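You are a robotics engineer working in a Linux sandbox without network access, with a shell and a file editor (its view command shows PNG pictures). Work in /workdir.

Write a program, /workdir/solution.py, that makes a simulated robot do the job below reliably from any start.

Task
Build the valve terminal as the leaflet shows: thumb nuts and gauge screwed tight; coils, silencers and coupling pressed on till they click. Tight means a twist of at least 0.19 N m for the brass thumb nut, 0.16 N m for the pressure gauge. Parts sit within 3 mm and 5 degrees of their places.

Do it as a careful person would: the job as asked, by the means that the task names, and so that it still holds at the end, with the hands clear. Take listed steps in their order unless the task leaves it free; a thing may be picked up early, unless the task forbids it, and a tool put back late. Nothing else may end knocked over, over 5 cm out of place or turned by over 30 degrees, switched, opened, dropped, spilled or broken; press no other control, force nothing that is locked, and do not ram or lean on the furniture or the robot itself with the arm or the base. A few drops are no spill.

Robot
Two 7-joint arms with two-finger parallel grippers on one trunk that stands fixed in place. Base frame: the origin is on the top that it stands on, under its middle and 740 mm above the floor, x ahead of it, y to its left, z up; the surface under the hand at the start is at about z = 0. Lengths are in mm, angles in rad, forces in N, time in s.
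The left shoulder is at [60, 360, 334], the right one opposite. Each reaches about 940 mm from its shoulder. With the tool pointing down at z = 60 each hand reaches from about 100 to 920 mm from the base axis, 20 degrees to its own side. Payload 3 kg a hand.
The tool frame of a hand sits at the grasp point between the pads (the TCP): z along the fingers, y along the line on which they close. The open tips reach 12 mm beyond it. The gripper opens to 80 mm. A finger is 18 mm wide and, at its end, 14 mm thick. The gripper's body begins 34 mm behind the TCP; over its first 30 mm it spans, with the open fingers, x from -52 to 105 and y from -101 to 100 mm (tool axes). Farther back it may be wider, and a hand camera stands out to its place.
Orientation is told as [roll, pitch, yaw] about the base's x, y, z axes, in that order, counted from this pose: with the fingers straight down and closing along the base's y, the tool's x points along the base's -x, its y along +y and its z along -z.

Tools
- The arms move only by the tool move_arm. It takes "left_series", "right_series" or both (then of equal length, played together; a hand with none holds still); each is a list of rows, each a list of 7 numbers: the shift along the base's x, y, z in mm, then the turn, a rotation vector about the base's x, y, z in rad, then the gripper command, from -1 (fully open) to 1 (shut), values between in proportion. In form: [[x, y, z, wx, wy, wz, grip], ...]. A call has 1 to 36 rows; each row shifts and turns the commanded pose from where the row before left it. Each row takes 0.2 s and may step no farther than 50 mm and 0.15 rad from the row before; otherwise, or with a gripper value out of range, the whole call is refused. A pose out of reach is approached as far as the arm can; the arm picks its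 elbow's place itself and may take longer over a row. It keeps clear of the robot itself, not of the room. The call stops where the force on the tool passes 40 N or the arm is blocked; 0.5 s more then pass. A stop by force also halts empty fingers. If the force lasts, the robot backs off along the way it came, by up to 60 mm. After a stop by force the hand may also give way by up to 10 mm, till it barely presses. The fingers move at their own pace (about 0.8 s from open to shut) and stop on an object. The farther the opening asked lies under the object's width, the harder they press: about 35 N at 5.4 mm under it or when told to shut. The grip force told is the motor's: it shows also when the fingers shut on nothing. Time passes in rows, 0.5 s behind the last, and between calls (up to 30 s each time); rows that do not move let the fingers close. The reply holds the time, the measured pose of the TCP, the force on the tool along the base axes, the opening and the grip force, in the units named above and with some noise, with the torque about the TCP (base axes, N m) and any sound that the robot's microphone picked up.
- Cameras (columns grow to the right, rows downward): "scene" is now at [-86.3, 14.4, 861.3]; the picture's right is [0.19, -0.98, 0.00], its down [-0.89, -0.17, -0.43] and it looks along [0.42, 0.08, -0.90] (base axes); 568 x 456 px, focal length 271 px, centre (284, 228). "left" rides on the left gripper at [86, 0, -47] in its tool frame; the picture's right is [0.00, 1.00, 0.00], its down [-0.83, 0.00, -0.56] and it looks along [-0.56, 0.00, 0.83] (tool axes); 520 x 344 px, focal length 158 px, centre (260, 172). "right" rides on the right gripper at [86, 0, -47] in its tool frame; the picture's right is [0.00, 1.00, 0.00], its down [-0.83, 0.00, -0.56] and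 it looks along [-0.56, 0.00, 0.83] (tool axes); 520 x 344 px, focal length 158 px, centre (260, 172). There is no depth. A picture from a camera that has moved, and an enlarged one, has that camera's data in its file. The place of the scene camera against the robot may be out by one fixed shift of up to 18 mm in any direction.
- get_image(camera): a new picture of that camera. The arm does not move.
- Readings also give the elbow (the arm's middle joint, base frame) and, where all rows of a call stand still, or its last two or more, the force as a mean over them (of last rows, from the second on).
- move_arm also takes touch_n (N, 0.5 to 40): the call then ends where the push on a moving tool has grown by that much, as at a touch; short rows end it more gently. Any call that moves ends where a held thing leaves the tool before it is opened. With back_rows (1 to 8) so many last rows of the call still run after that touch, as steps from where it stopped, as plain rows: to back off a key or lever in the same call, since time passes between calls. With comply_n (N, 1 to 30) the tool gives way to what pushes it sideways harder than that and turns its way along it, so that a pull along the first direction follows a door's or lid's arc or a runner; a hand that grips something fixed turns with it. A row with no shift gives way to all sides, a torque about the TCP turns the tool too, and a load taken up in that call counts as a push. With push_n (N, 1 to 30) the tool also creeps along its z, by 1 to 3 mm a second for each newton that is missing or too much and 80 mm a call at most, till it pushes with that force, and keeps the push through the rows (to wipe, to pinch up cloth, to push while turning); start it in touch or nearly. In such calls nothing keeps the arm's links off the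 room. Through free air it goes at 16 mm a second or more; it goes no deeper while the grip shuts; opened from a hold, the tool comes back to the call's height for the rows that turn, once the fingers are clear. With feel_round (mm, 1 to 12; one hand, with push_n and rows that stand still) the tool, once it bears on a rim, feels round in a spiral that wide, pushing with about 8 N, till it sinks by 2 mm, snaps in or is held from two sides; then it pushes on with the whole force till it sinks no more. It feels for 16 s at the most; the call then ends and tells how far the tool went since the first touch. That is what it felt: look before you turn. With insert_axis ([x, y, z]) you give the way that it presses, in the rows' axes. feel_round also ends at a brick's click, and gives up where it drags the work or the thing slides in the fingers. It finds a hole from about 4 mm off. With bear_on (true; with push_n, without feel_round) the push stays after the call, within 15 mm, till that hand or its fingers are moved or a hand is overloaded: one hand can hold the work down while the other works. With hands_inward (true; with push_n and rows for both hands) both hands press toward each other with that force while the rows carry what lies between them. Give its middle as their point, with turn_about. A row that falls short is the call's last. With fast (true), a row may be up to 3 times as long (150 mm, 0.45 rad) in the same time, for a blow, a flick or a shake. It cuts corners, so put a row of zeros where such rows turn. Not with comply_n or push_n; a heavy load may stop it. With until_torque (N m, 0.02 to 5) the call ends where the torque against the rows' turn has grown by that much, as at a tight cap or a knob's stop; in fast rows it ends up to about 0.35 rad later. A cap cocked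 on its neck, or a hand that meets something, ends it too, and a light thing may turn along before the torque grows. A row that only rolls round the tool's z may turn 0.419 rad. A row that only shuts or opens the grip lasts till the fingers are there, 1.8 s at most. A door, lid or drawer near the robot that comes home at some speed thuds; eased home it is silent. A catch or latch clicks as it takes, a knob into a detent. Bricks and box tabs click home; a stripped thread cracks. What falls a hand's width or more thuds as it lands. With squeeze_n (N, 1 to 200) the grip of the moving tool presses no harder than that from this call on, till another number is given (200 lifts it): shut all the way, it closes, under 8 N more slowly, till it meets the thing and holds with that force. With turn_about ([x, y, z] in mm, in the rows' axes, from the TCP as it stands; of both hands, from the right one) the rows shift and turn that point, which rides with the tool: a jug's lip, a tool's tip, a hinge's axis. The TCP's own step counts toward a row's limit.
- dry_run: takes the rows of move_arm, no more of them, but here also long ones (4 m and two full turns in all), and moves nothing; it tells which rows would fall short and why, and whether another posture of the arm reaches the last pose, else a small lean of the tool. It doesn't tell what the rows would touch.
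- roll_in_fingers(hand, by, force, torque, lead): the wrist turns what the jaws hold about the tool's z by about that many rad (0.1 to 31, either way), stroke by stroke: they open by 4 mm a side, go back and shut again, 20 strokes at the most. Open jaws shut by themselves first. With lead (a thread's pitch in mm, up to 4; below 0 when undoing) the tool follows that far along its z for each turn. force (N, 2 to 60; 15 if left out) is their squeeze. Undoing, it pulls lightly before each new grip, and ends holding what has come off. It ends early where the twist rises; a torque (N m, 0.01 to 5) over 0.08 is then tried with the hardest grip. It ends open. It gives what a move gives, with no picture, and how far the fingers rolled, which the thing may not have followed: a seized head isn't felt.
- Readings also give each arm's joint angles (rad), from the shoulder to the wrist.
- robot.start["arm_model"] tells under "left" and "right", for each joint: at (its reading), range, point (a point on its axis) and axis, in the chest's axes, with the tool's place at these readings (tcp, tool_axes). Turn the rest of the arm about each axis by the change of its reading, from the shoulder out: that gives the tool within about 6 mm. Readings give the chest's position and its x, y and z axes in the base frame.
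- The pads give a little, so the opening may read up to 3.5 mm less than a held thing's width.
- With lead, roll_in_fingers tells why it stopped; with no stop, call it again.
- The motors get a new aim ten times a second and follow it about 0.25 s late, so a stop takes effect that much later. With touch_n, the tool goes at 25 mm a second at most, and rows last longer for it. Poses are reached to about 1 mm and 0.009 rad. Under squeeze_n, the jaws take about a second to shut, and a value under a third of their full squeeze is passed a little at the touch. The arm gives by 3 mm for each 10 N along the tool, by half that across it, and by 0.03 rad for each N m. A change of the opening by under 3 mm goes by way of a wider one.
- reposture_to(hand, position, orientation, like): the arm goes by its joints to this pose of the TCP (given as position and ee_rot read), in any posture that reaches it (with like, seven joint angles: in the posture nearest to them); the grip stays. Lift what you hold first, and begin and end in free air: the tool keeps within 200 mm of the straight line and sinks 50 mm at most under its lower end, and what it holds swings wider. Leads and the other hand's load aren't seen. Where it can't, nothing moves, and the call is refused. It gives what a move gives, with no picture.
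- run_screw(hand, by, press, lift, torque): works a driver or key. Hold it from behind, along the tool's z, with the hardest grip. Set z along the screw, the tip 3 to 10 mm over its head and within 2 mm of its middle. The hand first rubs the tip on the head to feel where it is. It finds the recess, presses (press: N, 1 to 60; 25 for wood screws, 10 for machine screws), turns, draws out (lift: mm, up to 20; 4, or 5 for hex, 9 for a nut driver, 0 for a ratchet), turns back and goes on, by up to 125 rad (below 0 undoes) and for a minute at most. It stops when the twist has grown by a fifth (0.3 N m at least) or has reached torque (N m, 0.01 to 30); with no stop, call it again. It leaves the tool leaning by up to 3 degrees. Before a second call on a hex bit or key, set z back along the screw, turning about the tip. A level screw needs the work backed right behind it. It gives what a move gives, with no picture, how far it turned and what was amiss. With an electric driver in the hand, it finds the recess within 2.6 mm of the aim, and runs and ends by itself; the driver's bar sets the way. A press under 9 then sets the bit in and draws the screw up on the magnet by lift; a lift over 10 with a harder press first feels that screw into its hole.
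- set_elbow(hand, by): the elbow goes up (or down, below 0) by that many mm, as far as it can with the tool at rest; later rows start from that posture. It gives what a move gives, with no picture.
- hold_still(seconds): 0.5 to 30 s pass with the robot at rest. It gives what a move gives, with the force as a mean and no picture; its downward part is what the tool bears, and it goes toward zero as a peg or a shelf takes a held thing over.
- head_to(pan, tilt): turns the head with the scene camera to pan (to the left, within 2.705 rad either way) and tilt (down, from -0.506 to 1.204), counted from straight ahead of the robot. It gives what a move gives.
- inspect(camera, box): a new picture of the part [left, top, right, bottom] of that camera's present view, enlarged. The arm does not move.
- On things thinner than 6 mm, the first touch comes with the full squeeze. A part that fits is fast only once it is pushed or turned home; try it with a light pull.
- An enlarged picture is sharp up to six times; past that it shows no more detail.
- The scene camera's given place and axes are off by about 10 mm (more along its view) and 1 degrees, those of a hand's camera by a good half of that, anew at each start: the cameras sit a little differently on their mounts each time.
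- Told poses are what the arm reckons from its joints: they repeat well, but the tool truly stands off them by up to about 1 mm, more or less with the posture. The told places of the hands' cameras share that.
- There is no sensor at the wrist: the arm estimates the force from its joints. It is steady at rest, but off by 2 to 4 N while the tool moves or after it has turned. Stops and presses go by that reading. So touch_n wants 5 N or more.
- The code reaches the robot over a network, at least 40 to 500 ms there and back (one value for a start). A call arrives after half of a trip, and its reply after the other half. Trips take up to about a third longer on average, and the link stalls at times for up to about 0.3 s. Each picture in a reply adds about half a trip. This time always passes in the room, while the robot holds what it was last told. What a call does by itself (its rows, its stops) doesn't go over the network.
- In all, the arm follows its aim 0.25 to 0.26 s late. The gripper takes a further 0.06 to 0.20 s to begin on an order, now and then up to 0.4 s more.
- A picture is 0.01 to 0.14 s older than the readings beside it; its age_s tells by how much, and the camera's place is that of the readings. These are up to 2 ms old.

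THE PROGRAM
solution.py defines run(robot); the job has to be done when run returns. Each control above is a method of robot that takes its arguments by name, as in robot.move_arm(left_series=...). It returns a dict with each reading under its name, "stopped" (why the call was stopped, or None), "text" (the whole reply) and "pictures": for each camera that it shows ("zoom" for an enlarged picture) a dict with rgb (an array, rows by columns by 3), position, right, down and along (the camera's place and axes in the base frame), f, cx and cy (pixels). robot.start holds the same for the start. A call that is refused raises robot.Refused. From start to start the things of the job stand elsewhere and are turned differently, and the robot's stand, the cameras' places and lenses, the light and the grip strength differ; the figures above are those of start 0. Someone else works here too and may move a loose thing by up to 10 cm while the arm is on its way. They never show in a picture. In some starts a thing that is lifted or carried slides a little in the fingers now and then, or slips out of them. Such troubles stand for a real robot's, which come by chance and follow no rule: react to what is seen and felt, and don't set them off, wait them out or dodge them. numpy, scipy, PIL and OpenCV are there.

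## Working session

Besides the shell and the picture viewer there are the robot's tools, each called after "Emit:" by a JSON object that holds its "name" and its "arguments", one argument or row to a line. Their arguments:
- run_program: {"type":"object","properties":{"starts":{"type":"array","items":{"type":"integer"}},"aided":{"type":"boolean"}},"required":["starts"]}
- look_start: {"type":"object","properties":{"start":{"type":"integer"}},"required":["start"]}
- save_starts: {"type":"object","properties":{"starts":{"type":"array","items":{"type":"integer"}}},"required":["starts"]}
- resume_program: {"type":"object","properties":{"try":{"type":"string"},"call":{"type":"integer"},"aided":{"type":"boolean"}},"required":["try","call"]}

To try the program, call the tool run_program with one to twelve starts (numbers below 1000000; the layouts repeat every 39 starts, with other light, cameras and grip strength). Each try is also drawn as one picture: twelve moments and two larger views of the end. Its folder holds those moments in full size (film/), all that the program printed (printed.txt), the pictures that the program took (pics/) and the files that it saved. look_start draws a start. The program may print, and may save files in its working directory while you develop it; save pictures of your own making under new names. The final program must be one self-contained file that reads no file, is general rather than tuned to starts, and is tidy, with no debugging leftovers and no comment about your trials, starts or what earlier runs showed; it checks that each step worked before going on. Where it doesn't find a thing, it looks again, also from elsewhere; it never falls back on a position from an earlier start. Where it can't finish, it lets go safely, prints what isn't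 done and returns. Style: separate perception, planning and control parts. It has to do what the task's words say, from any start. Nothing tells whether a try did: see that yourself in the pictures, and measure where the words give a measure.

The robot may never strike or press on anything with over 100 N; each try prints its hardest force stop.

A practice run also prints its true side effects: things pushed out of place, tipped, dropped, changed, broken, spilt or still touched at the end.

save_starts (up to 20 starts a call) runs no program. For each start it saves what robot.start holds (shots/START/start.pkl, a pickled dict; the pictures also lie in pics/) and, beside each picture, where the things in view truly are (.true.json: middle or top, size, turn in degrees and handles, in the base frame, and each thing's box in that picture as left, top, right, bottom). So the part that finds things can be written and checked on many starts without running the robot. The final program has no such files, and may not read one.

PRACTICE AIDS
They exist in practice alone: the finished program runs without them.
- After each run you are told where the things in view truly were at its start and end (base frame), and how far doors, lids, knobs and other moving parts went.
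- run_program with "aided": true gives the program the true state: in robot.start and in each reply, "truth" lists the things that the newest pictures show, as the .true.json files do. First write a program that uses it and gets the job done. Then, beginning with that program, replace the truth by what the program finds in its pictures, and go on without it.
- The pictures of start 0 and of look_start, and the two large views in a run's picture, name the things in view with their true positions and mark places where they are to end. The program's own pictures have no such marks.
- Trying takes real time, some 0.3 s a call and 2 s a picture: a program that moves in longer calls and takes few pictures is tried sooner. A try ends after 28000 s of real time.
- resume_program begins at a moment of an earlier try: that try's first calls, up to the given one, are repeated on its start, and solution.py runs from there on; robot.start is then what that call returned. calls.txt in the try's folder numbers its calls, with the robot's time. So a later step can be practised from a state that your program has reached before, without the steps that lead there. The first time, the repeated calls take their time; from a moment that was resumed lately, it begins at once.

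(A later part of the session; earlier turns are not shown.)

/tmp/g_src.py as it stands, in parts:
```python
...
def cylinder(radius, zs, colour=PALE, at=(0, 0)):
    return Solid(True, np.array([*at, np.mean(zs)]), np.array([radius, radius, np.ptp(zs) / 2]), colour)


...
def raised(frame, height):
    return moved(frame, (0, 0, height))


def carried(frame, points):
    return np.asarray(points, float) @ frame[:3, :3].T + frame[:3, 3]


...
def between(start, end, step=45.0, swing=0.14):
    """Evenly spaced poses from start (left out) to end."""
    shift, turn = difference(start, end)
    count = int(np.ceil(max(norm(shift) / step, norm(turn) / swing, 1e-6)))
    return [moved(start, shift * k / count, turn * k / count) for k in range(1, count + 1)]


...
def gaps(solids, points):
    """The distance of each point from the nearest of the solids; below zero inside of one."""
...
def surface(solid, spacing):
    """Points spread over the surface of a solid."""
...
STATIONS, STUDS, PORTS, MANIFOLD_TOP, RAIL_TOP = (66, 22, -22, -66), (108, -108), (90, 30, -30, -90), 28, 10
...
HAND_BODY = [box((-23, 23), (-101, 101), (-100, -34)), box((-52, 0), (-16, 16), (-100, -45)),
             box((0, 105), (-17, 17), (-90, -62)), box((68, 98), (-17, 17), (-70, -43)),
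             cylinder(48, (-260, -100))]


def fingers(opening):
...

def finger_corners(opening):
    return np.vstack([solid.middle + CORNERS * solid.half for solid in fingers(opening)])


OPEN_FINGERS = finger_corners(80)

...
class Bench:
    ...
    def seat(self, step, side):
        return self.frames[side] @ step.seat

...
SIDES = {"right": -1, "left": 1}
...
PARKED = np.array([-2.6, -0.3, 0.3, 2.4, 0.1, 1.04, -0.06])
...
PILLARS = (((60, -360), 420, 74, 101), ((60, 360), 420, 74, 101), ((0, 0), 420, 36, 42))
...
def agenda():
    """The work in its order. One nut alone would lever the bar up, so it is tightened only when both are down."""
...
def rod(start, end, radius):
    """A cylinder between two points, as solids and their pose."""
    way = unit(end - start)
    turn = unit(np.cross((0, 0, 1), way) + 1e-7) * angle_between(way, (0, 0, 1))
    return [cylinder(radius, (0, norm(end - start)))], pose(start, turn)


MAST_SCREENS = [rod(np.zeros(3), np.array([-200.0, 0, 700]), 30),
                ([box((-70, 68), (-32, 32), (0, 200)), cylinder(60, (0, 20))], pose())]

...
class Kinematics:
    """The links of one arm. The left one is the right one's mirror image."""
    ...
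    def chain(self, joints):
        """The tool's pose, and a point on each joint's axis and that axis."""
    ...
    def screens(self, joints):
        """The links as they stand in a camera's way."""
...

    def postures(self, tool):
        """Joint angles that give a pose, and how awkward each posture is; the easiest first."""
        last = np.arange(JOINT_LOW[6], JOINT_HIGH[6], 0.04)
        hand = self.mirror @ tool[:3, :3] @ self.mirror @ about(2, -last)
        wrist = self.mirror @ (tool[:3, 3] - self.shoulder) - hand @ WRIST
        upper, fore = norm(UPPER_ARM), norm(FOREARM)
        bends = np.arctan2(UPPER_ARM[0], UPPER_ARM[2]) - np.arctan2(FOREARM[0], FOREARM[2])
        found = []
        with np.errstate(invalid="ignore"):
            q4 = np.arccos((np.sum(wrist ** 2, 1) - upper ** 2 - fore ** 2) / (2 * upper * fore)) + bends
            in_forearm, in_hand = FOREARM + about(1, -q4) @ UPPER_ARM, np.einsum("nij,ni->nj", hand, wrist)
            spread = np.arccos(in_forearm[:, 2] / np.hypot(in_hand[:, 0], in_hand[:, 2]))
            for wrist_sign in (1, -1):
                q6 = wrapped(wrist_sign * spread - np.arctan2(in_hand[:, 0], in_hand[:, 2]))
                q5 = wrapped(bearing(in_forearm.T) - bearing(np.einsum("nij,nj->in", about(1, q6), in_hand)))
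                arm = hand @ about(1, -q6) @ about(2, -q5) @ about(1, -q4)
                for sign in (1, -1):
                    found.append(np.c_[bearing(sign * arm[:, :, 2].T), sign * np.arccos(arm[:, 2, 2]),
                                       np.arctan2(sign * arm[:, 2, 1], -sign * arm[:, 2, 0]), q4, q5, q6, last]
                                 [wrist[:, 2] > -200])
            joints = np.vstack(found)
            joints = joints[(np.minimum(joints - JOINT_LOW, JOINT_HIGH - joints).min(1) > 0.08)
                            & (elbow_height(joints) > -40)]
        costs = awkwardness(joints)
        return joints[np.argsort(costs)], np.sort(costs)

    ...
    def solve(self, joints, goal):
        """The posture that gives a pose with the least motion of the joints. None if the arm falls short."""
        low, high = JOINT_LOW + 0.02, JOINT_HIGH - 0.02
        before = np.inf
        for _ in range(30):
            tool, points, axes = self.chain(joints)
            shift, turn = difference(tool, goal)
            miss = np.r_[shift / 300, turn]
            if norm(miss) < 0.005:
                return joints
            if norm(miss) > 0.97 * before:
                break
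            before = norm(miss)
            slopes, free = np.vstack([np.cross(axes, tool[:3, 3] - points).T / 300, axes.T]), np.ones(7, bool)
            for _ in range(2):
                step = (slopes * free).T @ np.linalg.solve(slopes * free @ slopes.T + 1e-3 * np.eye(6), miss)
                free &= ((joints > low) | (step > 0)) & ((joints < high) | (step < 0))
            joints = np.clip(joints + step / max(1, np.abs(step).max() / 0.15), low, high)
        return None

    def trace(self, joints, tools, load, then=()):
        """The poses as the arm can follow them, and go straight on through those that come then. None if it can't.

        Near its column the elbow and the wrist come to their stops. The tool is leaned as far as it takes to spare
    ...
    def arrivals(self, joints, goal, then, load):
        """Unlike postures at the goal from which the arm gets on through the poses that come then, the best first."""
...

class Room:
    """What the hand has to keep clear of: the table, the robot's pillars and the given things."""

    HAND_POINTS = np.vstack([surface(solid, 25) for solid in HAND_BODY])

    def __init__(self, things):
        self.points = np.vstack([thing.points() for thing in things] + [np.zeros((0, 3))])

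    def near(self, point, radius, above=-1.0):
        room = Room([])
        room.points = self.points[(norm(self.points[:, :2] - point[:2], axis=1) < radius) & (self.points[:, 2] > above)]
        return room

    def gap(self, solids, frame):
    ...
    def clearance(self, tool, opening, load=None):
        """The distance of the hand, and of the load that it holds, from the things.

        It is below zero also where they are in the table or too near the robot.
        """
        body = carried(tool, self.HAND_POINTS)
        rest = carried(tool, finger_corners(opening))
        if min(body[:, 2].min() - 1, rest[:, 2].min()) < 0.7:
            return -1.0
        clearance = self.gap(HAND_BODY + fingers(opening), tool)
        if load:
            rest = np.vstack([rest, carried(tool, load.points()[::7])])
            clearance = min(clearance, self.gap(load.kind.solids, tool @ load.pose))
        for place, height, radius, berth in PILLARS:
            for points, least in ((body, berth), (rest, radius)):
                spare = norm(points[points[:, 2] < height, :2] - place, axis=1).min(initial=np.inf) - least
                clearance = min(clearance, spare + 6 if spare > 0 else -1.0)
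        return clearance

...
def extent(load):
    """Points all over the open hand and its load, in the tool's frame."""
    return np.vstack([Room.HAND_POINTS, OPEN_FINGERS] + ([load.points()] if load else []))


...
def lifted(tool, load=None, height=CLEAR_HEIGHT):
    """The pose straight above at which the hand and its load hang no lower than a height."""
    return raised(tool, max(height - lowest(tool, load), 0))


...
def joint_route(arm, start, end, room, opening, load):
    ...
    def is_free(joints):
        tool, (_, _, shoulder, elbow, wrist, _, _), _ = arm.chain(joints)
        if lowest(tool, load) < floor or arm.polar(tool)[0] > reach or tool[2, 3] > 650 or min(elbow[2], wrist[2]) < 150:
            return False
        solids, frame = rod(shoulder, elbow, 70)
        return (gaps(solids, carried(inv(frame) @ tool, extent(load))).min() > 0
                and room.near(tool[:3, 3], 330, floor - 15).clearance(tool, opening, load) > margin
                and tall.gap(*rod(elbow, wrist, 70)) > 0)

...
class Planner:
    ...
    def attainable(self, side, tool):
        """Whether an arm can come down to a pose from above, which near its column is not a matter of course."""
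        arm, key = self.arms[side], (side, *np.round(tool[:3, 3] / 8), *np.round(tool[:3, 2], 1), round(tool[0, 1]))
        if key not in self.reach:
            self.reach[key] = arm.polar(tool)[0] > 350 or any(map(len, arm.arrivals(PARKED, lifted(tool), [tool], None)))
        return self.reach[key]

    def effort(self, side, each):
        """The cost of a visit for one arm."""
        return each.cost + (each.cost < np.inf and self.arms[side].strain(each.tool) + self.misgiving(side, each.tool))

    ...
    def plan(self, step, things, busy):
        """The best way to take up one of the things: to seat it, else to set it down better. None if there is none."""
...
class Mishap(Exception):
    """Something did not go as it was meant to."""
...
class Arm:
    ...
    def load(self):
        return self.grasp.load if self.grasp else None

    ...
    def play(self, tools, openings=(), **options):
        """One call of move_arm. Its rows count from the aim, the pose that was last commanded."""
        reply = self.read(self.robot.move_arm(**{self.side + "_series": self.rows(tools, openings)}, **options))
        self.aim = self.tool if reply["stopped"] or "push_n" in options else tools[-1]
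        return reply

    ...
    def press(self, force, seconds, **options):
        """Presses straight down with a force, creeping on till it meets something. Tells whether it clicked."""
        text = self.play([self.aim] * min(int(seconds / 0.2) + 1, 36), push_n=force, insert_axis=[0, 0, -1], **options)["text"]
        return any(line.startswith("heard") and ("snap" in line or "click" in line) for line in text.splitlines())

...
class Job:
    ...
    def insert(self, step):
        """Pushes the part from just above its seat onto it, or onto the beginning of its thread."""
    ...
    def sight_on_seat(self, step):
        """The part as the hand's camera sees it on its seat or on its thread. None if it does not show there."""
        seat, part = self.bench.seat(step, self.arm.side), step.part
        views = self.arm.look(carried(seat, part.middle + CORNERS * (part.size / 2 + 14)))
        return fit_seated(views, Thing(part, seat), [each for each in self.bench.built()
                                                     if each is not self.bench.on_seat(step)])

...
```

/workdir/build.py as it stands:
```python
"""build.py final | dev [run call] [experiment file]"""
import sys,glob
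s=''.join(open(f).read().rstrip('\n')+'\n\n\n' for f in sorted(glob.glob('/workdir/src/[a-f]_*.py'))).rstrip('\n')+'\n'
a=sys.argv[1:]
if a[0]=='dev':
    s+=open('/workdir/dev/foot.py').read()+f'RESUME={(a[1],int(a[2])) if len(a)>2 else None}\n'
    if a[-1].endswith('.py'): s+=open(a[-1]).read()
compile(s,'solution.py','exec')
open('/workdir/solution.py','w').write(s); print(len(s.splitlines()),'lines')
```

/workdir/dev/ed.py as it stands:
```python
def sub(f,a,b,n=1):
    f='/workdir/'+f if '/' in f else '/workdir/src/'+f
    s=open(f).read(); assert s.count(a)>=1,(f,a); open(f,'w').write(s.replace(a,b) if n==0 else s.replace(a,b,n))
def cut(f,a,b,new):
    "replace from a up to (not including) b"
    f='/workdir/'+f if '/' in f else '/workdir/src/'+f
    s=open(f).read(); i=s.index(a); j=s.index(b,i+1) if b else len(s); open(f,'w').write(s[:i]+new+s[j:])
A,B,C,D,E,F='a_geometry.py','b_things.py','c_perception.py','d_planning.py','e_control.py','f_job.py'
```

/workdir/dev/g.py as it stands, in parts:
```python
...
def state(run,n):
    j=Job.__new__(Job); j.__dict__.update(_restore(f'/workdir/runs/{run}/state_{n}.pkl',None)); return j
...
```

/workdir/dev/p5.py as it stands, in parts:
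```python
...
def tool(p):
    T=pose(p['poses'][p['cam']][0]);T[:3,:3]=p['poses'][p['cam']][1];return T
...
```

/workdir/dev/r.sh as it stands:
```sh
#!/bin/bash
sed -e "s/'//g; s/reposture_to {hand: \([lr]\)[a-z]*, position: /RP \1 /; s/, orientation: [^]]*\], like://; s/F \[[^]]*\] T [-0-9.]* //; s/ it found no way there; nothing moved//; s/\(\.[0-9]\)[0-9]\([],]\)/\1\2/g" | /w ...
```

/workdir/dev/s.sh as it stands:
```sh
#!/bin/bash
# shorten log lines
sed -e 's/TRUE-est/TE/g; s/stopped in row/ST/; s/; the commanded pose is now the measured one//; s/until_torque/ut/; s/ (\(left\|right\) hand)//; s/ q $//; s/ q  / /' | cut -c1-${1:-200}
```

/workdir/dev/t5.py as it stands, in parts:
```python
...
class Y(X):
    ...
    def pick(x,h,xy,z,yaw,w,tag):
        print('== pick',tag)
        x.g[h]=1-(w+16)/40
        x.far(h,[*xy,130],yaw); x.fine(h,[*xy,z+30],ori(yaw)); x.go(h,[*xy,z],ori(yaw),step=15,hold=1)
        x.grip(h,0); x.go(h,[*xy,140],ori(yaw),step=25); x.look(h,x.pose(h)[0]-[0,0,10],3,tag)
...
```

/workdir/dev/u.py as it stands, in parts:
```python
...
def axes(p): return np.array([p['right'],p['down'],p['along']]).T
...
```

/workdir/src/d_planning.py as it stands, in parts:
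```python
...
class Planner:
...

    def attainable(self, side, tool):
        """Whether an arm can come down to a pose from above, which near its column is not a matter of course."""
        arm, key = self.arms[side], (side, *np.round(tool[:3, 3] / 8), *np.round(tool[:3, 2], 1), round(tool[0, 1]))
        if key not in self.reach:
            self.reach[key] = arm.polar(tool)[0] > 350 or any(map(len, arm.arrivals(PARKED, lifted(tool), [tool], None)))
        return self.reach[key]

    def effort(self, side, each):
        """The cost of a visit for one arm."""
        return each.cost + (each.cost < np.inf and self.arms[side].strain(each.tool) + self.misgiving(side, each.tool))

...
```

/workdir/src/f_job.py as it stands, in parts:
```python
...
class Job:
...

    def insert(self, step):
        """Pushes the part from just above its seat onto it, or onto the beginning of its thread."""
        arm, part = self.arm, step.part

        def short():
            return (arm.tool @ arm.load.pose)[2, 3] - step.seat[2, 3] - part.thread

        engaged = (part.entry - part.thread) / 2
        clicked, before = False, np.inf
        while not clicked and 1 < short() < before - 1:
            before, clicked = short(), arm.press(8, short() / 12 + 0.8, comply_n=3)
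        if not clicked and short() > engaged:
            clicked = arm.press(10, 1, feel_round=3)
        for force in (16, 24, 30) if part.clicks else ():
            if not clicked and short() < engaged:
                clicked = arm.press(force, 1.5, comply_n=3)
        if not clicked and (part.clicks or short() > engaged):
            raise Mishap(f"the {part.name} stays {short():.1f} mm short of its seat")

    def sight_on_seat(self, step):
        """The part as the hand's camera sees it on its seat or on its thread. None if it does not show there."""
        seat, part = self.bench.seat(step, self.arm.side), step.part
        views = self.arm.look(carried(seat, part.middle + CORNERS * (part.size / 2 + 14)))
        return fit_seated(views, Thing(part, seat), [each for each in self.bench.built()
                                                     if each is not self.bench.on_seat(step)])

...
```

```bash
cd /workdir/dev; export OMP_NUM_THREADS=1 OPENBLAS_NUM_THREADS=1; python - <<'E'
from ed import *
sub(D,'MAST_SCREENS = [rod(np.zeros(3), np.array([-200.0, 0, 700]), 30),\n                ([box','MAST = [rod(np.zeros(3), np.array([-200.0, 0, 700]), 30),\n        ([box')
sub(F,'MAST_SCREENS','MAST')
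sub(D,'''    def postures(self, tool):''','''    def clears_robot(self, joints):
        """Whether the forearm, the wrist and the hand keep off the mast and off the other arm's shoulder."""
        tool, (_, _, _, elbow, wrist, _, _), axes = self.chain(joints)
        balls = [wrist, carried(tool, (0, 0, -207)), elbow]
        balls += [point + 68 * sign * axes[5] for point in (wrist, (elbow + 3 * wrist) / 4) for sign in (-1, 1)]
        points = np.vstack([balls, carried(tool, HAND_POINTS)])
        radii = np.where(np.arange(len(points)) < len(balls), 66, 12)
        return points[:, 0].min() > 280 or all((gaps(solids, carried(inv(frame), points)) > radii).all()
                                               for solids, frame in ROBOT_BESIDE[self.side])

    def postures(self, tool):''')
sub(D,'''

class Room:''','''

ROBOT_BESIDE = {side: MAST + Kinematics(other).screens(PARKED)[:4] for side, other in itertools.permutations(SIDES)}


class Room:''')
sub(D,'''    HAND_POINTS = np.vstack([surface(solid, 25) for solid in HAND_BODY])

''','')
sub(D,'self.HAND_POINTS','HAND_POINTS',0); sub(D,'Room.HAND_POINTS','HAND_POINTS',0)
sub(B,'''             cylinder(48, (-260, -100))]
''','''             cylinder(48, (-260, -100))]
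HAND_POINTS = np.vstack([surface(solid, 25) for solid in HAND_BODY])
''')
sub(B,'\n\n\n\ndef finger_corners','\n\n\ndef finger_corners')
sub(D,'''                return None
            joints = found
''','''                return None
            if not self.clears_robot(found):
                return None
            joints = found
''')
sub(D,'''        return (gaps(solids, carried(inv(frame) @ tool, extent(load))).min() > 0
''','''        return (gaps(solids, carried(inv(frame) @ tool, extent(load))).min() > 0
                and (arm.clears_robot(joints) or norm(joints - start) < 0.15)
''')
E
grep -n "HAND_POINTS" *.py ../src/[cef]* | head; cd ..; python build.py dev; cd dev; cat g.py; cat > t46.py <<'E'
from g import *
import time
for run,n in (('022_start54',290),):
    J=state(run,n); P=J.planner; P.reach={}
    step=J.agenda[0][1]
    for k in range(6):
        t=time.time(); p=P.plan(step,[t for t in J.bench.loose if t.kind is step.part],'left')
        if not p: break
        K=P.arms[p.side]; print([q.round(1) for q in itertools.islice(K.arrivals(PARKED,lifted(p.pick.tool),[p.pick.tool],None),2)])
        P.setbacks+=[(p.side,p.pick.tool)]*4
E
python t46.py
```

```text
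p12.py:54:    return carried(tool, np.vstack([Room.HAND_POINTS, OPEN_FINGERS] + ([load.points()] if load else [])))[:, 2].min()
p15.py:4:    return np.vstack([Room.HAND_POINTS, OPEN_FINGERS] + ([load.points()] if load else []))
t38.py:10:            tip=carried(tool,finger_corners(34.5))[:,2].min(); body=carried(tool,Room.HAND_POINTS)[:,2].min()
t42.py:21:                    cl.append((gaps(HAND_BODY+fingers(56),carried(inv(T),pts)).min(),gaps(rod(P[3],P[4],55)[0],carried(inv(rod(P[3],P[4],55)[1]),pts)).min(),gaps(rod(P[3],P[4],1)[0],carried(inv(rod(P[3],P[4],1)[1])@T,Room.HAND_POINTS[Room.HAND_POINTS[:,2]>-101])).min()))
2237 lines
import sys,glob,time
_s=''.join(open(f).read().rstrip('\n')+'\n\n\n' for f in sorted(glob.glob('/workdir/src/[a-f]_*.py')))+open('/workdir/dev/foot.py').read()
open('/tmp/g_src.py','w').write(_s)
exec(compile(_s,'/tmp/g_src.py','exec'))
def state(run,n):
    j=Job.__new__(Job); j.__dict__.update(_restore(f'/workdir/runs/{run}/state_{n}.pkl',None)); return j
def dump(run,n,name): return _restore(f'/workdir/runs/{run}/d_{n}_{name}.pkl',None)
__all__=[k for k in dict(globals()) if not k.startswith('__')]
plan: blanking block of 1: left cost 16.6 block(36.8,191.5,0.0 y128.0 t0.1 m0.86) [38.1,189.8,16.1 h-52 l-45] w24 o42 c0.0 cpu1.9
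[array([ 0.3, -0.1,  1.1,  2.9,  0.5,  1.2,  0.1]), array([ 1. , -0.1,  0.4,  2.9,  0.4,  1.2,  0.1])]
plan: blanking block of 1: right cost 20.9 block(36.8,191.5,0.0 y128.0 t0.1 m0.86) [37.4,190.8,16.9 h128 l17] w24 o42 c0.0 cpu1.4
[]
plan: blanking block of 1: right cost 25.0 block(36.8,191.5,0.0 y128.0 t0.1 m0.86) [36.1,190.9,16.9 h38 l17] w56 o74 c0.0 cpu1.2
[]
plan: blanking block of 1: right cost 29.1 block(36.8,191.5,0.0 y128.0 t0.1 m0.86) [36.1,190.9,16.9 h-142 l-17] w56 o74 c0.0 cpu1.1
[]
plan: blanking block of 1: right cost 33.4 block(36.8,191.5,0.0 y128.0 t0.1 m0.86) [37.4,190.8,16.9 h-52 l-17] w24 o42 c0.0 cpu1.1
[]
plan: blanking block of 1: right cost 39.6 block(36.8,191.5,0.0 y128.0 t0.1 m0.86) [35.2,190.2,16.1 h-142 l-45] w56 o74 c0.0 cpu0.9
[]
```

```bash
cd /workdir/dev; export OMP_NUM_THREADS=1 OPENBLAS_NUM_THREADS=1; python - <<'E'
from ed import *
cut(D,'    def attainable(self','    def effort(','''    def attainable(self, side, tool):
        """Whether an arm can come down to a pose from above, which near the robot is not a matter of course."""
        if all(norm(tool[:2, 3] - place) > berth + 250 for place, _, _, berth in PILLARS):
            return True
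        key = (side, *np.round(tool[:3, 3] / 8), *np.round(tool[:3, 2], 1), *np.round(2 * tool[:2, 1]))
        if key not in self.reach:
            self.reach[key] = any(map(len, self.arms[side].arrivals(PARKED, lifted(tool), [tool], None)))
        return self.reach[key]

''')
cut(F,'    def insert(self, step):','    def sight_on_seat(','''    def insert(self, step):
        """Pushes the part from just above its seat onto it, or onto the beginning of its thread."""
        arm, part = self.arm, step.part

        def short():
            return (arm.tool @ arm.load.pose)[2, 3] - step.seat[2, 3] - part.thread

        engaged = (part.entry - part.thread) / 2
        room_under_tips = carried(arm.tool, finger_corners(arm.opening))[:, 2].min() - MANIFOLD_TOP - 1.5
        if room_under_tips < short() and not part.clicks:
            arm.play(between(arm.aim, raised(arm.aim, -room_under_tips), 1.4), touch_n=6)
            if short() < engaged:
                return
        clicked, before = False, np.inf
        while not clicked and 1 < short() < before - 1:
            before, clicked = short(), arm.press(8, short() / 12 + 0.8, comply_n=3)
        if not clicked and short() > engaged:
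            clicked = arm.press(10, 1, feel_round=3)
        for force in (16, 24, 30) if part.clicks else ():
            if not clicked and short() < engaged:
                clicked = arm.press(force, 1.5, comply_n=3)
        if not clicked and (part.clicks or short() > engaged):
            raise Mishap(f"the {part.name} stays {short():.1f} mm short of its seat")

''')
E
cd ..; grep -n 'trying again\|^==' runs/022_start49/out.txt | cut -c1-110; sed -n '118,132p;776,790p' runs/022_start49/out.txt | dev/r.sh 260
```

```text
91:== put_on 0 seal plate call 74 t96
131:trying again: the valve coil is not where it was seen
168:trying again: the right arm finds no way to [ 183. -275.  138.]
171:trying again: the right arm finds no way to [ 184. -276.  138.]
174:trying again: the right arm finds no way to [ 184. -275.  138.]
214:== put_on 1 seal plate call 163 t272
252:== put_on 2 seal plate call 192 t308
284:== put_on 3 seal plate call 216 t344
324:== put_on 4 solenoid valve call 248 t404
358:== put_on 5 solenoid valve call 274 t448
390:== put_on 6 blanking block call 298 t480
422:== put_on 7 solenoid valve call 322 t509
467:== put_on 8 clamp bar call 355 t568
511:== put_on 9 thumb nut call 390 t622
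541:== screw 10 thumb nut call 412 t654
618:== put_on 10 thumb nut call 486 t821
668:== screw 11 thumb nut call 522 t877
670:trying again: the right arm finds no way to [ 340. -409.  114.]
715:== screw 11 thumb nut call 564 t995
740:== screw 11 thumb nut call 586 t1042
766:== put_on 11 valve coil call 609 t1082
786:trying again: the valve coil is not where it was seen
797:trying again: the valve coil is not where it was seen
808:trying again: the valve coil is not where it was seen
844:== put_on 12 valve coil call 664 t1176
862:trying again: the valve coil is not where it was seen
873:trying again: the valve coil is not where it was seen
909:== put_on 13 valve coil call 711 t1314
919:trying again: the valve coil is not where it was seen
930:trying again: the valve coil is not where it was seen
941:trying again: the valve coil is not where it was seen
952:trying again: the valve coil is not where it was seen
974:trying again: the valve coil is not where it was seen
985:trying again: the valve coil is not where it was seen
996:trying again: the valve coil is not where it was seen
1007:trying again: the valve coil is not where it was seen
1029:trying again: the valve coil is not where it was seen
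  #95 t147  {right: 1} [615.2, -545.7, 23.2] [-0.002, 0.004, 0.003] o 23.7
  #96 t149  {right: 6, push_n: 6} [615.7, -546.3, 17.6] [0.0, 0.002, 0.004] o 23.7
  #97 t151  {right: 1} [615.5, -546.3, 17.5] [0.0, 0.005, 0.004] o 40.7
  #98 t153  {right: 5} [614.7, -546.0, 109.8] [0.0, 0.005, 0.004] o 40.7
plan: seal plate of 2: right cost 9.7 coil(441.3,-281.8,-0.0 y145.0 t0.0 m0.93) [441.3,-281.8,18.0 h15 l0] w24.6 o42.6 c0.0 cpu3.6
  #99 dry ok
  #100 t163  {right: 27} [441.2, -282.1, 119.7] [-0.004, -0.005, 0.262] o 42.7 q [-0.1, -0.0, 0.3, 2.8, -0.0, 0.4, -0.1]
  #101 inspect right [161, 74, 394, 228]
take_stock: coil(441.2,-281.8,-0.0 y138.7 t0.0 m0.90) cpu0.5
plan: seal plate of 1: right cost 9.8 coil(441.2,-281.8,-0.0 y138.7 t0.0 m0.90) [441.2,-281.8,18.0 h15 l0] w24.6 o42.6 c0.0 cpu1.5
  #102 t167  {right: 4} [441.5, -282.2, 46.1] [-0.003, 0.0, 0.264] o 42.7
  #103 inspect right [171, 164, 352, 283]
fit[fetch]: coil(441.2,-281.8,-0.0 y138.7 t0.0 m0.90) -> coil(441.2,-281.8,-0.0 y138.7 t0.0 m0.00)  TE [-11.2  65.8   0.9] y-115.0 t0
trying again: the valve coil is not where it was seen
  #104 t169  {right: 5} [441.4, -282.4, 113.6] [-0.003, -0.001, 0.262] o 42.7
  #618 dry ok
  #619 t1106  {left: 1} [394.6, 108.1, 125.1] [-0.003, 0.003, -0.531] o 43.0
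  #620 inspect left [137, 60, 375, 218]
take_stock: coil(392.1,103.4,-4.1 y42.0 t0.3 m0.73) 
plan: valve coil of 1: left cost 3.9 coil(392.1,103.4,-4.1 y42.0 t0.3 m0.73) [391.9,103.4,18.9 h-45 l0] w24.6 o42.6 c0.0 cpu2.3
  #621 dry ok
  #622 t1111  {left: 2} [391.9, 103.3, 125.0] [-0.004, 0.004, -0.789] o 43.0
  #623 t1112  {left: 4} [392.3, 104.0, 42.0] [0.0, 0.006, -0.791] o 43.0
  #624 inspect left [193, 160, 332, 251]
fit[fetch]: coil(392.1,103.4,-4.1 y42.0 t0.3 m0.73) -> coil(394.0,101.1,-4.1 y38.2 t0.3 m0.34)  TE [-2.9  3.9  4.9] y-86.0 t0
trying again: the valve coil is not where it was seen
  #625 t1114  {left: 5} [391.8, 102.7, 113.7] [0.002, 0.004, -0.789] o 43.0
plan: valve coil of 3: left cost 4.9 coil(392.1,103.4,-4.1 y42.0 t0.3 m0.73) [391.9,103.4,18.9 h-15 l0] w24.6 o42.6 c0.0 cpu2.2
  #626 dry ok
  #627 t1119  {left: 4} [391.8, 103.5, 125.0] [0.002, 0.002, -0.265] o 43.0
```

```bash
cd /workdir; grep -n '^def \|^class \|^    def ' src/c_perception.py | tr '\n' ' ' | sed 's/  */ /g' | cut -c1-2500; echo; sed -n '/^def fit_pose/,/^def calibrate(/p' src/c_perception.py | head -90; sed -n '/^class Bench/,$p' src/c_perception.py; grep -n 'coil(39[0-9]' runs/022_start49/out.txt | head -3 | cut -c1-250
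```

```text
5:def colour_shares(colours): 15:def camera_pose(picture): 23:class View: 26: def __init__(self, picture, correction, screens): 42: def sample(self, points): 55:def expected_edges(kind, eye, grain): 71:def hidden(points, eye, things): 80:def find_edges(view, kind, frame, reach, others=()): 94: def likeness(wanted, other): 115:def fit_pose(views, thing, leeway, others=(), axes=np.eye(3), reach=4.0): 140:def best_first(scored): 148:class Ground: 155: def __init__(self, views, low, high, height=0.0): 173: def point(self, cells): 177: def along_sight(self, points, z): 182: def widened(self, mask, by): 186: def render(self, thing): 196: def shows(self, points): 202: def explain(self, thing, margin=2.5): 210: def score(self, thing, seed=None): 241: def polish(self, thing, swing): 250: def seeds(self, colour): 267: def holes(self, mask): 271: def readings(self, seed, kinds, floors): 292: def recognise(self, kinds, floors, judge): 313:def find_manifold(views, low, high, yaws): 337:def find_leaflet(ground, manifold): 351:def usual_leaflet(manifold): 356:def calibrate(views, sightings, manifold, manifold_leeway): 365: def unpack(values): 368: def misses(values, matches): 373: def rough_match(view, sighting): 377: def edge_match(view, frame, reach): 393:def calibrate_closely(views, sightings, manifold): 407:def best_fit(views, readings, others, least): 414:def fit_load(views, tool, load): 427:def fit_seated(views, thing, others): 438:class Bench: 441: def __init__(self, frames): 449: def fix(self, thing): 455: def things(self): 458: def seat(self, step, side): 461: def on_seat(self, step): 466: def built(self): 469: def in_view(self, ground, points): 472: def has_room_for(self, thing): 476: def take_stock(self, views, points): 520: def floors(self, kind, point, slack):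 

def fit_pose(views, thing, leeway, others=(), axes=np.eye(3), reach=4.0):
    """Refines the pose of a thing until its edges lie on those of the pictures.

    leeway: how far it may be off, as three shifts and three turns along the given axes.
    """
    kind, frame, leeway = thing.kind, thing.pose, np.array(leeway, float)
    change = np.zeros(6)
    for search in (reach, reach, reach / 2, 1.2, 0.8):
        edges = [find_edges(view, kind, frame, search, others) for view in views]
        points, normals, weights = (np.concatenate([each[k] for each in edges]) for k in range(3))
        if np.count_nonzero(weights) < 10:
            return Thing(kind, thing.pose, 0.0)
        eyes = np.concatenate([each.normals @ view.pose[:3, 3] for each, view in zip(edges, views)])
        tolerance = max(0.35, max(each.grain for each in edges))
        for scale in np.geomspace(max(search, tolerance), max(search / 4, 0.6 * tolerance), 5):
            placed = carried(frame, points)
            misses = np.sum(normals * placed, 1) - eyes
            slopes = np.c_[normals @ axes, np.cross(placed - carried(frame, kind.middle), normals) @ axes]
            trust = weights / (1 + (misses / scale) ** 2) ** 2 / tolerance ** 2
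            change -= np.linalg.solve(slopes.T * trust @ slopes + np.diag(leeway ** -2),
                                      slopes.T * trust @ misses + change / leeway ** 2)
            frame = moved(thing.pose, axes @ change[:3], axes @ change[3:], thing.middle)
    return Thing(kind, frame, np.mean((weights > 0) * (1 - ramp(np.abs(misses), tolerance, 2 * tolerance))))


def best_first(scored):
    return sorted(scored, key=lambda each: -each[0])


# A patch of one colour in a Ground: its middle cell, the bearing of its length, its area and all its cells.
Seed = namedtuple("Seed", "colour cell way area cells")


class Ground:
    """Pictures from one place, laid flat on a level plane as a map of colours in which things are recognised."""

    CELL = 1.25
    HALO, RIM = 6, 12  # the layers of merit behind those of the six colours
    NUDGES = np.array(list(itertools.product(range(-3, 4), repeat=2)))

    def __init__(self, views, low, high, height=0.0):
        self.eye, self.low, self.height = views[0].pose[:3, 3], np.array(low[:2], float), height
        self.shape = tuple(np.ceil((np.array(high[:2]) - self.low) / self.CELL).astype(int))
        colours, self.shown = np.ones((*self.shape, 3), np.float32), np.zeros(self.shape, bool)
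        rims = np.zeros(self.shape, np.float32)
        points = self.point(np.moveaxis(np.indices(self.shape), 0, -1))
        for view in views:
            tile, shown = view.sample(points)
            bright = np.log(tile.max(2) + 0.2)
            slope = np.hypot(cv2.Sobel(bright, -1, 1, 0), cv2.Sobel(bright, -1, 0, 1))
            colours[shown], rims[shown] = tile[shown], (slope * ~self.widened(~shown, 3))[shown]
            self.shown |= shown
        self.shares, self.brightness = colour_shares(colours), np.log(colours.max(2) + 0.2)
        self.merit = np.concatenate([1.6 * self.shares - 0.6, -0.8 * self.shares,
                                     [cv2.blur(ramp(rims, 0.1, 0.5), (2, 2)) * 0.6 - 0.2]]) * self.shown
        self.merit[PALE] = 0.7 * (self.shares[PALE] - 1) * self.shown
        self.open = self.shown.copy()

    def point(self, cells):
        cells = np.asarray(cells)
        return np.concatenate([self.low + cells * self.CELL, np.full((*cells.shape[:-1], 1), self.height)], -1)

    def along_sight(self, points, z):
        """Where the lines of sight through the points cross a height."""
        rays = points - self.eye
        return self.eye + rays * (z - self.eye[2]) / np.minimum(rays[..., 2:], -1)

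    def widened(self, mask, by):
        size = 2 * round(by / self.CELL) + 1
        return cv2.dilate(mask.astype(np.uint8), cv2.getStructuringElement(cv2.MORPH_ELLIPSE, (size, size))) > 0

    def render(self, thing):
        """The cells around a thing, the solid that each shows (-1 for none), and the height at which it does."""
        corners = (self.along_sight(carried(thing.pose, thing.kind.corners), self.height)[:, :2] - self.low) / self.CELL
        low = np.clip(corners.min(0) - 4, 0, np.array(self.shape) - 1).astype(int)
        high = np.clip(corners.max(0) + 5, low + 1, self.shape).astype(int)
        cells = np.moveaxis(np.indices(high - low), 0, -1) + low
        back = inv(thing.pose)
        reach, met = cast(thing.kind.solids, carried(back, self.eye), carried(back, self.point(cells).reshape(-1, 3)))
        return cells, met.reshape(high - low), (self.eye[2] + reach * (self.height - self.eye[2])).reshape(high - low)

    def shows(self, points):
        """Which of the points lie in what the pictures show."""
        cells = np.round((self.along_sight(points, self.height)[:, :2] - self.low) / self.CELL).astype(int)
        inside = np.clip(cells, 0, np.array(self.shape) - 1)
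        return self.shown[tuple(inside.T)] & (cells == inside).all(1)

    def explain(self, thing, margin=2.5):
        """Marks what a known thing covers, so that nothing else is recognised in it but on the manifold's bare top."""
        cells, met, heights = self.render(thing)
class Bench:
    """What is known of the bench: the manifold, the parts seated on it, and all that lies or stands round it."""

    def __init__(self, frames):
        self.frames = frames  # the manifold's pose as each arm has measured it, the nearer arm's first
        self.frame = next(iter(frames.values()))
        self.fixed, self.keep_out, self.seated, self.loose = [], [Thing(SURROUNDINGS, self.frame)], [], []
        area = surface(WORK_AREA, 25)
        self.spots = carried(self.frame, area[area[:, 2] == 0])
        self.fix(Thing(MANIFOLD, self.frame))

    def fix(self, thing):
        """Notes a thing that stays where it is. No part is looked for under it."""
        self.fixed.append(thing)
        self.spots = self.spots[KDTree(thing.points()[:, :2]).query(self.spots[:, :2])[0] > 15]
        self.seen = np.zeros(len(self.spots), bool)

    def things(self):
        return self.fixed + self.keep_out + self.seated + self.loose

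    def seat(self, step, side):
        return self.frames[side] @ step.seat

    def on_seat(self, step):
        seat = self.frame @ step.seat
        return next((thing for thing in self.seated
                     if thing.kind is step.part and norm(thing.pose[:2, 3] - seat[:2, 3]) < 8), None)

    def built(self):
        return self.fixed + self.seated

    def in_view(self, ground, points):
        return ground.shows(points) & ~hidden(points, ground.eye, self.built())

    def has_room_for(self, thing):
        inside = gaps([WORK_AREA], carried(inv(self.frame), [thing.middle * (1, 1, 0)]))[0] <= 0
        return inside and distance(thing.middle, self.built()) > 0

    def take_stock(self, views, points):
        """Renews what is known round the points: first checks the known parts, then looks for others.

        Gives the things that were found there. One that was clearly seen before is kept in mind if it is missed once.
        """
        ground = Ground(views, points.min(0), points.max(0))
        foreign = [thing for thing in self.loose if thing.kind not in PARTS and thing.match > 0.7]
        for thing in self.built() + foreign:
            ground.explain(thing, 8 if thing.kind is LEAFLET else 3.5)

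        def shown(thing):
            return self.in_view(ground, thing.points()[::5]).mean()

        def judge(readings):
            return best_fit(views, readings, self.built(), 0.5) if readings[0].kind in PARTS else readings[0]

        found = []
        for thing in sorted(self.loose, key=lambda thing: -thing.match):
            if thing.kind in PARTS and shown(thing) > 0.6:
                again = ground.polish(thing, 0.06 * bool(thing.kind.period))[1]
                if again.match > 0.15 and norm(again.middle - thing.middle) < 10:
                    again = best_fit(views, [again, Thing(thing.kind, thing.pose, again.match)], self.built(), 0.65)
                    if again:
                        found.append(again)
                        ground.explain(again)
        found += [thing for thing in ground.recognise((*PARTS, HOLDER, CAP), self.floors, judge)
                  if shown(thing) > 0.6 and self.has_room_for(thing)]
        shading = self.built() + [thing for thing in found + self.loose if thing.kind is not CLUTTER]
        found, kept = [thing for thing in found if thing.kind is not CLUTTER or distance(thing.middle, shading) > 16], []
        for thing in self.loose:
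            missed = thing not in foreign and shown(thing) > 0.9
            thing.match -= 0.5 * missed
            if thing.match >= 0 and not any(norm(other.middle - thing.middle) < 20 for other in found
                                            if other.kind is thing.kind or (missed and other.match > thing.match)):
                kept.append(thing)
        self.loose = found + kept
        self.seen |= self.in_view(ground, self.spots) & self.in_view(ground, self.spots + (0, 0, 40))
        for thing in found:
            rail = Thing(RAIL, moved(self.frame, (thing.middle - self.frame[:3, 3]) * (1, 1, 0)))
            if thing.kind is PLATE and abs(thing.pose[2, 3] - RAIL_TOP) < 1 and all(
                    norm(rail.middle - other.middle) > 15 for other in self.keep_out):
                self.keep_out.append(rail)
        return found

    def floors(self, kind, point, slack):
        """The heights at which a thing within some slack of a point may rest: on a level, or loosely on its seat."""
        floors = [RAIL_TOP, 0] if kind is PLATE else [0]
        for thing in self.fixed[:1] + [thing for thing in self.seated if thing.kind.period]:
            body = thing.kind.solids[0]
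            top = carried(thing.pose, body.middle + body.half)[2]
            if gaps([body], carried(inv(thing.pose), [(*point[:2], top)]))[0] < 5 + slack * top / 40:
                floors.append(round(top))
        for step in STEPS:
            near = norm((self.frame @ step.seat)[:2, 3] - point[:2]) < 15 + slack
            if step.part is kind and near and not self.on_seat(step):
                floors.append(step.seat[2, 3] + kind.thread + 5 * kind.clicks)
        return list(dict.fromkeys(floors))
767:plan: valve coil of 3: left cost 4.6 coil(394.8,108.5,-4.1 y45.0 t0.3 m1.00) [394.6,108.5,18.9 h-30 l0] w24.6 o42.6 c0.0 cpu2.1
779:take_stock: coil(392.1,103.4,-4.1 y42.0 t0.3 m0.73) 
780:plan: valve coil of 1: left cost 3.9 coil(392.1,103.4,-4.1 y42.0 t0.3 m0.73) [391.9,103.4,18.9 h-45 l0] w24.6 o42.6 c0.0 cpu2.3
```

```bash
cd /workdir; sed -n '407,436p' src/c_perception.py; grep -n 'ON_LEVEL *=\|^ON_LEVEL' src/c_perception.py; sed -n '132,166p' runs/022_start49/out.txt | grep -v 'reposture\|dry' | dev/r.sh 200 | tail -22
```

```text
def best_fit(views, readings, others, least):
    """Of some readings of a thing, the one whose edges agree best with the views, refined. None if none does well."""
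    fits = [fit_pose(views, reading, ON_LEVEL, others) for reading in readings]
    best = best_first([(fit.match + 0.6 * reading.match, fit) for fit, reading in zip(fits, readings)])[0][1]
    return best if best.match > least else None


def fit_load(views, tool, load):
    """Where a held thing sits in the tool's frame, given where it was last known to."""
    expected = Thing(load.kind, tool @ load.pose)
    firm = fit_pose(views, expected, (0.12, 0.12, 0.04, 0.001, 0.002, 0.004), axes=tool[:3, :3], reach=1.5)
    tries = [(firm.match + 0.12, firm)]
    for along, deeper in ((0, 0), (0, 6), (-5, 3), (5, 3)) if firm.match < 0.75 else ():
        guess = Thing(load.kind, moved(expected.pose, tool[:3, :3] @ (along, 0, deeper)))
        slid = fit_pose(views, guess, (0.5, 0.12, 0.8, 0.001, 0.012, 0.004), axes=tool[:3, :3], reach=5.0)
        tries.append((slid.match, slid))
    best = best_first(tries)[0][1]
    return Thing(load.kind, inv(tool) @ best.pose, best.match)


def fit_seated(views, thing, others):
    """A part as the views show it on its seat, or above it on its thread. None if they do not show it there."""
    part = thing.kind
    leeway = (0.4, 0.4, 3 if part.thread else 0.4, 0.005, 0.005, 0.02)
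    fits = [fit_pose(views, Thing(part, raised(thing.pose, height)), leeway, others, reach=3.0)
            for height in range(0, part.thread + 1, 3)]
    best = max(fits, key=lambda fit: fit.match)
    shift = best.pose[:3, 3] - thing.pose[:3, 3]
    return best if best.match > 0.45 and norm(shift[:2]) < 2.5 and shift[2] < part.thread + 2 else None

404:ON_LEVEL = (5, 5, 0.1, 0.002, 0.002, 0.2)  # the leeway of a thing that rests on a known level
plan: seal plate of 1: right cost 9.9 coil(430.4,-217.0,-0.0 y-152.6 t0.0 m0.87) [430.4,-217.0,18.0 h15 l0] w24.6 o42.6 c0.0 cpu2.2
  #111 t184  {right: 4} [430.8, -217.1, 47.0] [0.0, -0.003, 0.262] o 42.7
  #112 inspect right [175, 168, 342, 278]
fit[fetch]: coil(430.4,-217.0,-0.0 y-152.6 t0.0 m0.87) -> coil(430.0,-217.0,-0.0 y-157.2 t0.0 m0.88)  TE [0.  1.  0.9] y-115.0 t0
fit[fetch]: coil(430.0,-217.0,-0.0 y-157.2 t0.0 m0.88) -> coil(430.3,-217.0,-0.0 y-154.2 t0.0 m0.89)  TE [-0.3  1.   0.9] y-115.0 t0
  #113 t186  {right: 1} [430.8, -217.2, 46.5] [0.0, -0.003, 0.262] o 42.7
  #114 t188  {right: 8, touch_n: 8} [430.2, -217.5, 17.6] [0.0, -0.002, 0.262] o 42.7
  #115 t189  {right: 1} [430.3, -217.4, 17.7] [0.0, -0.003, 0.262] o 23.7
  #116 t191  {right: 5} [430.1, -217.1, 119.7] [0.0, -0.002, 0.262] o 23.7
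  #118 t194  {right: 9} [394.1, 108.5, 119.4] [-0.005, -0.002, 0.783] o 23.7 q [0.4, 0.5, 0.5, 2.1, -0.4, 0.7, 0.4]
  #119 t196  {right: 3} [393.5, 108.3, 35.5] [-0.005, -0.004, 0.785] o 23.7
  #120 inspect right [169, 209, 361, 336]
fit_load: coil(-0.2,0.0,17.6 y-180.0 t179.9 m1.00) -> coil(-5.1,-0.0,21.9 y180.0 t180.0 m0.61) TE [-4.2 -3.9  4.2] y-86.0 t0 
  #121 t198  {right: 5} [393.9, 107.7, 124.4] [-0.003, -0.002, 0.784] o 23.7
  #123 t199  {right: 1} [390.4, 104.8, 123.9] [-0.004, -0.004, 0.786] o 23.7
  #124 t200  {right: 3} [390.4, 104.4, 39.5] [-0.005, -0.004, 0.786] o 23.7
  #125 inspect right [175, 209, 353, 327]
fit_load: coil(-5.1,-0.0,21.9 y180.0 t180.0 m0.61) -> coil(-5.0,0.0,21.9 y180.0 t180.0 m0.65) TE [-4.  -3.9  4.3] y-86.0 t0 
  #126 t202  {right: 1} [390.6, 104.9, 27.3] [-0.004, -0.003, 0.784] o 23.7
  #127 t204  {right: 6, push_n: 6} [391.1, 105.0, 17.8] [-0.004, -0.004, 0.785] o 23.7
  #128 t206  {right: 1} [391.1, 104.9, 17.7] [-0.004, -0.002, 0.785] o 40.7
  #129 t207  {right: 5} [389.9, 104.4, 110.0] [-0.004, -0.004, 0.785] o 40.7
```

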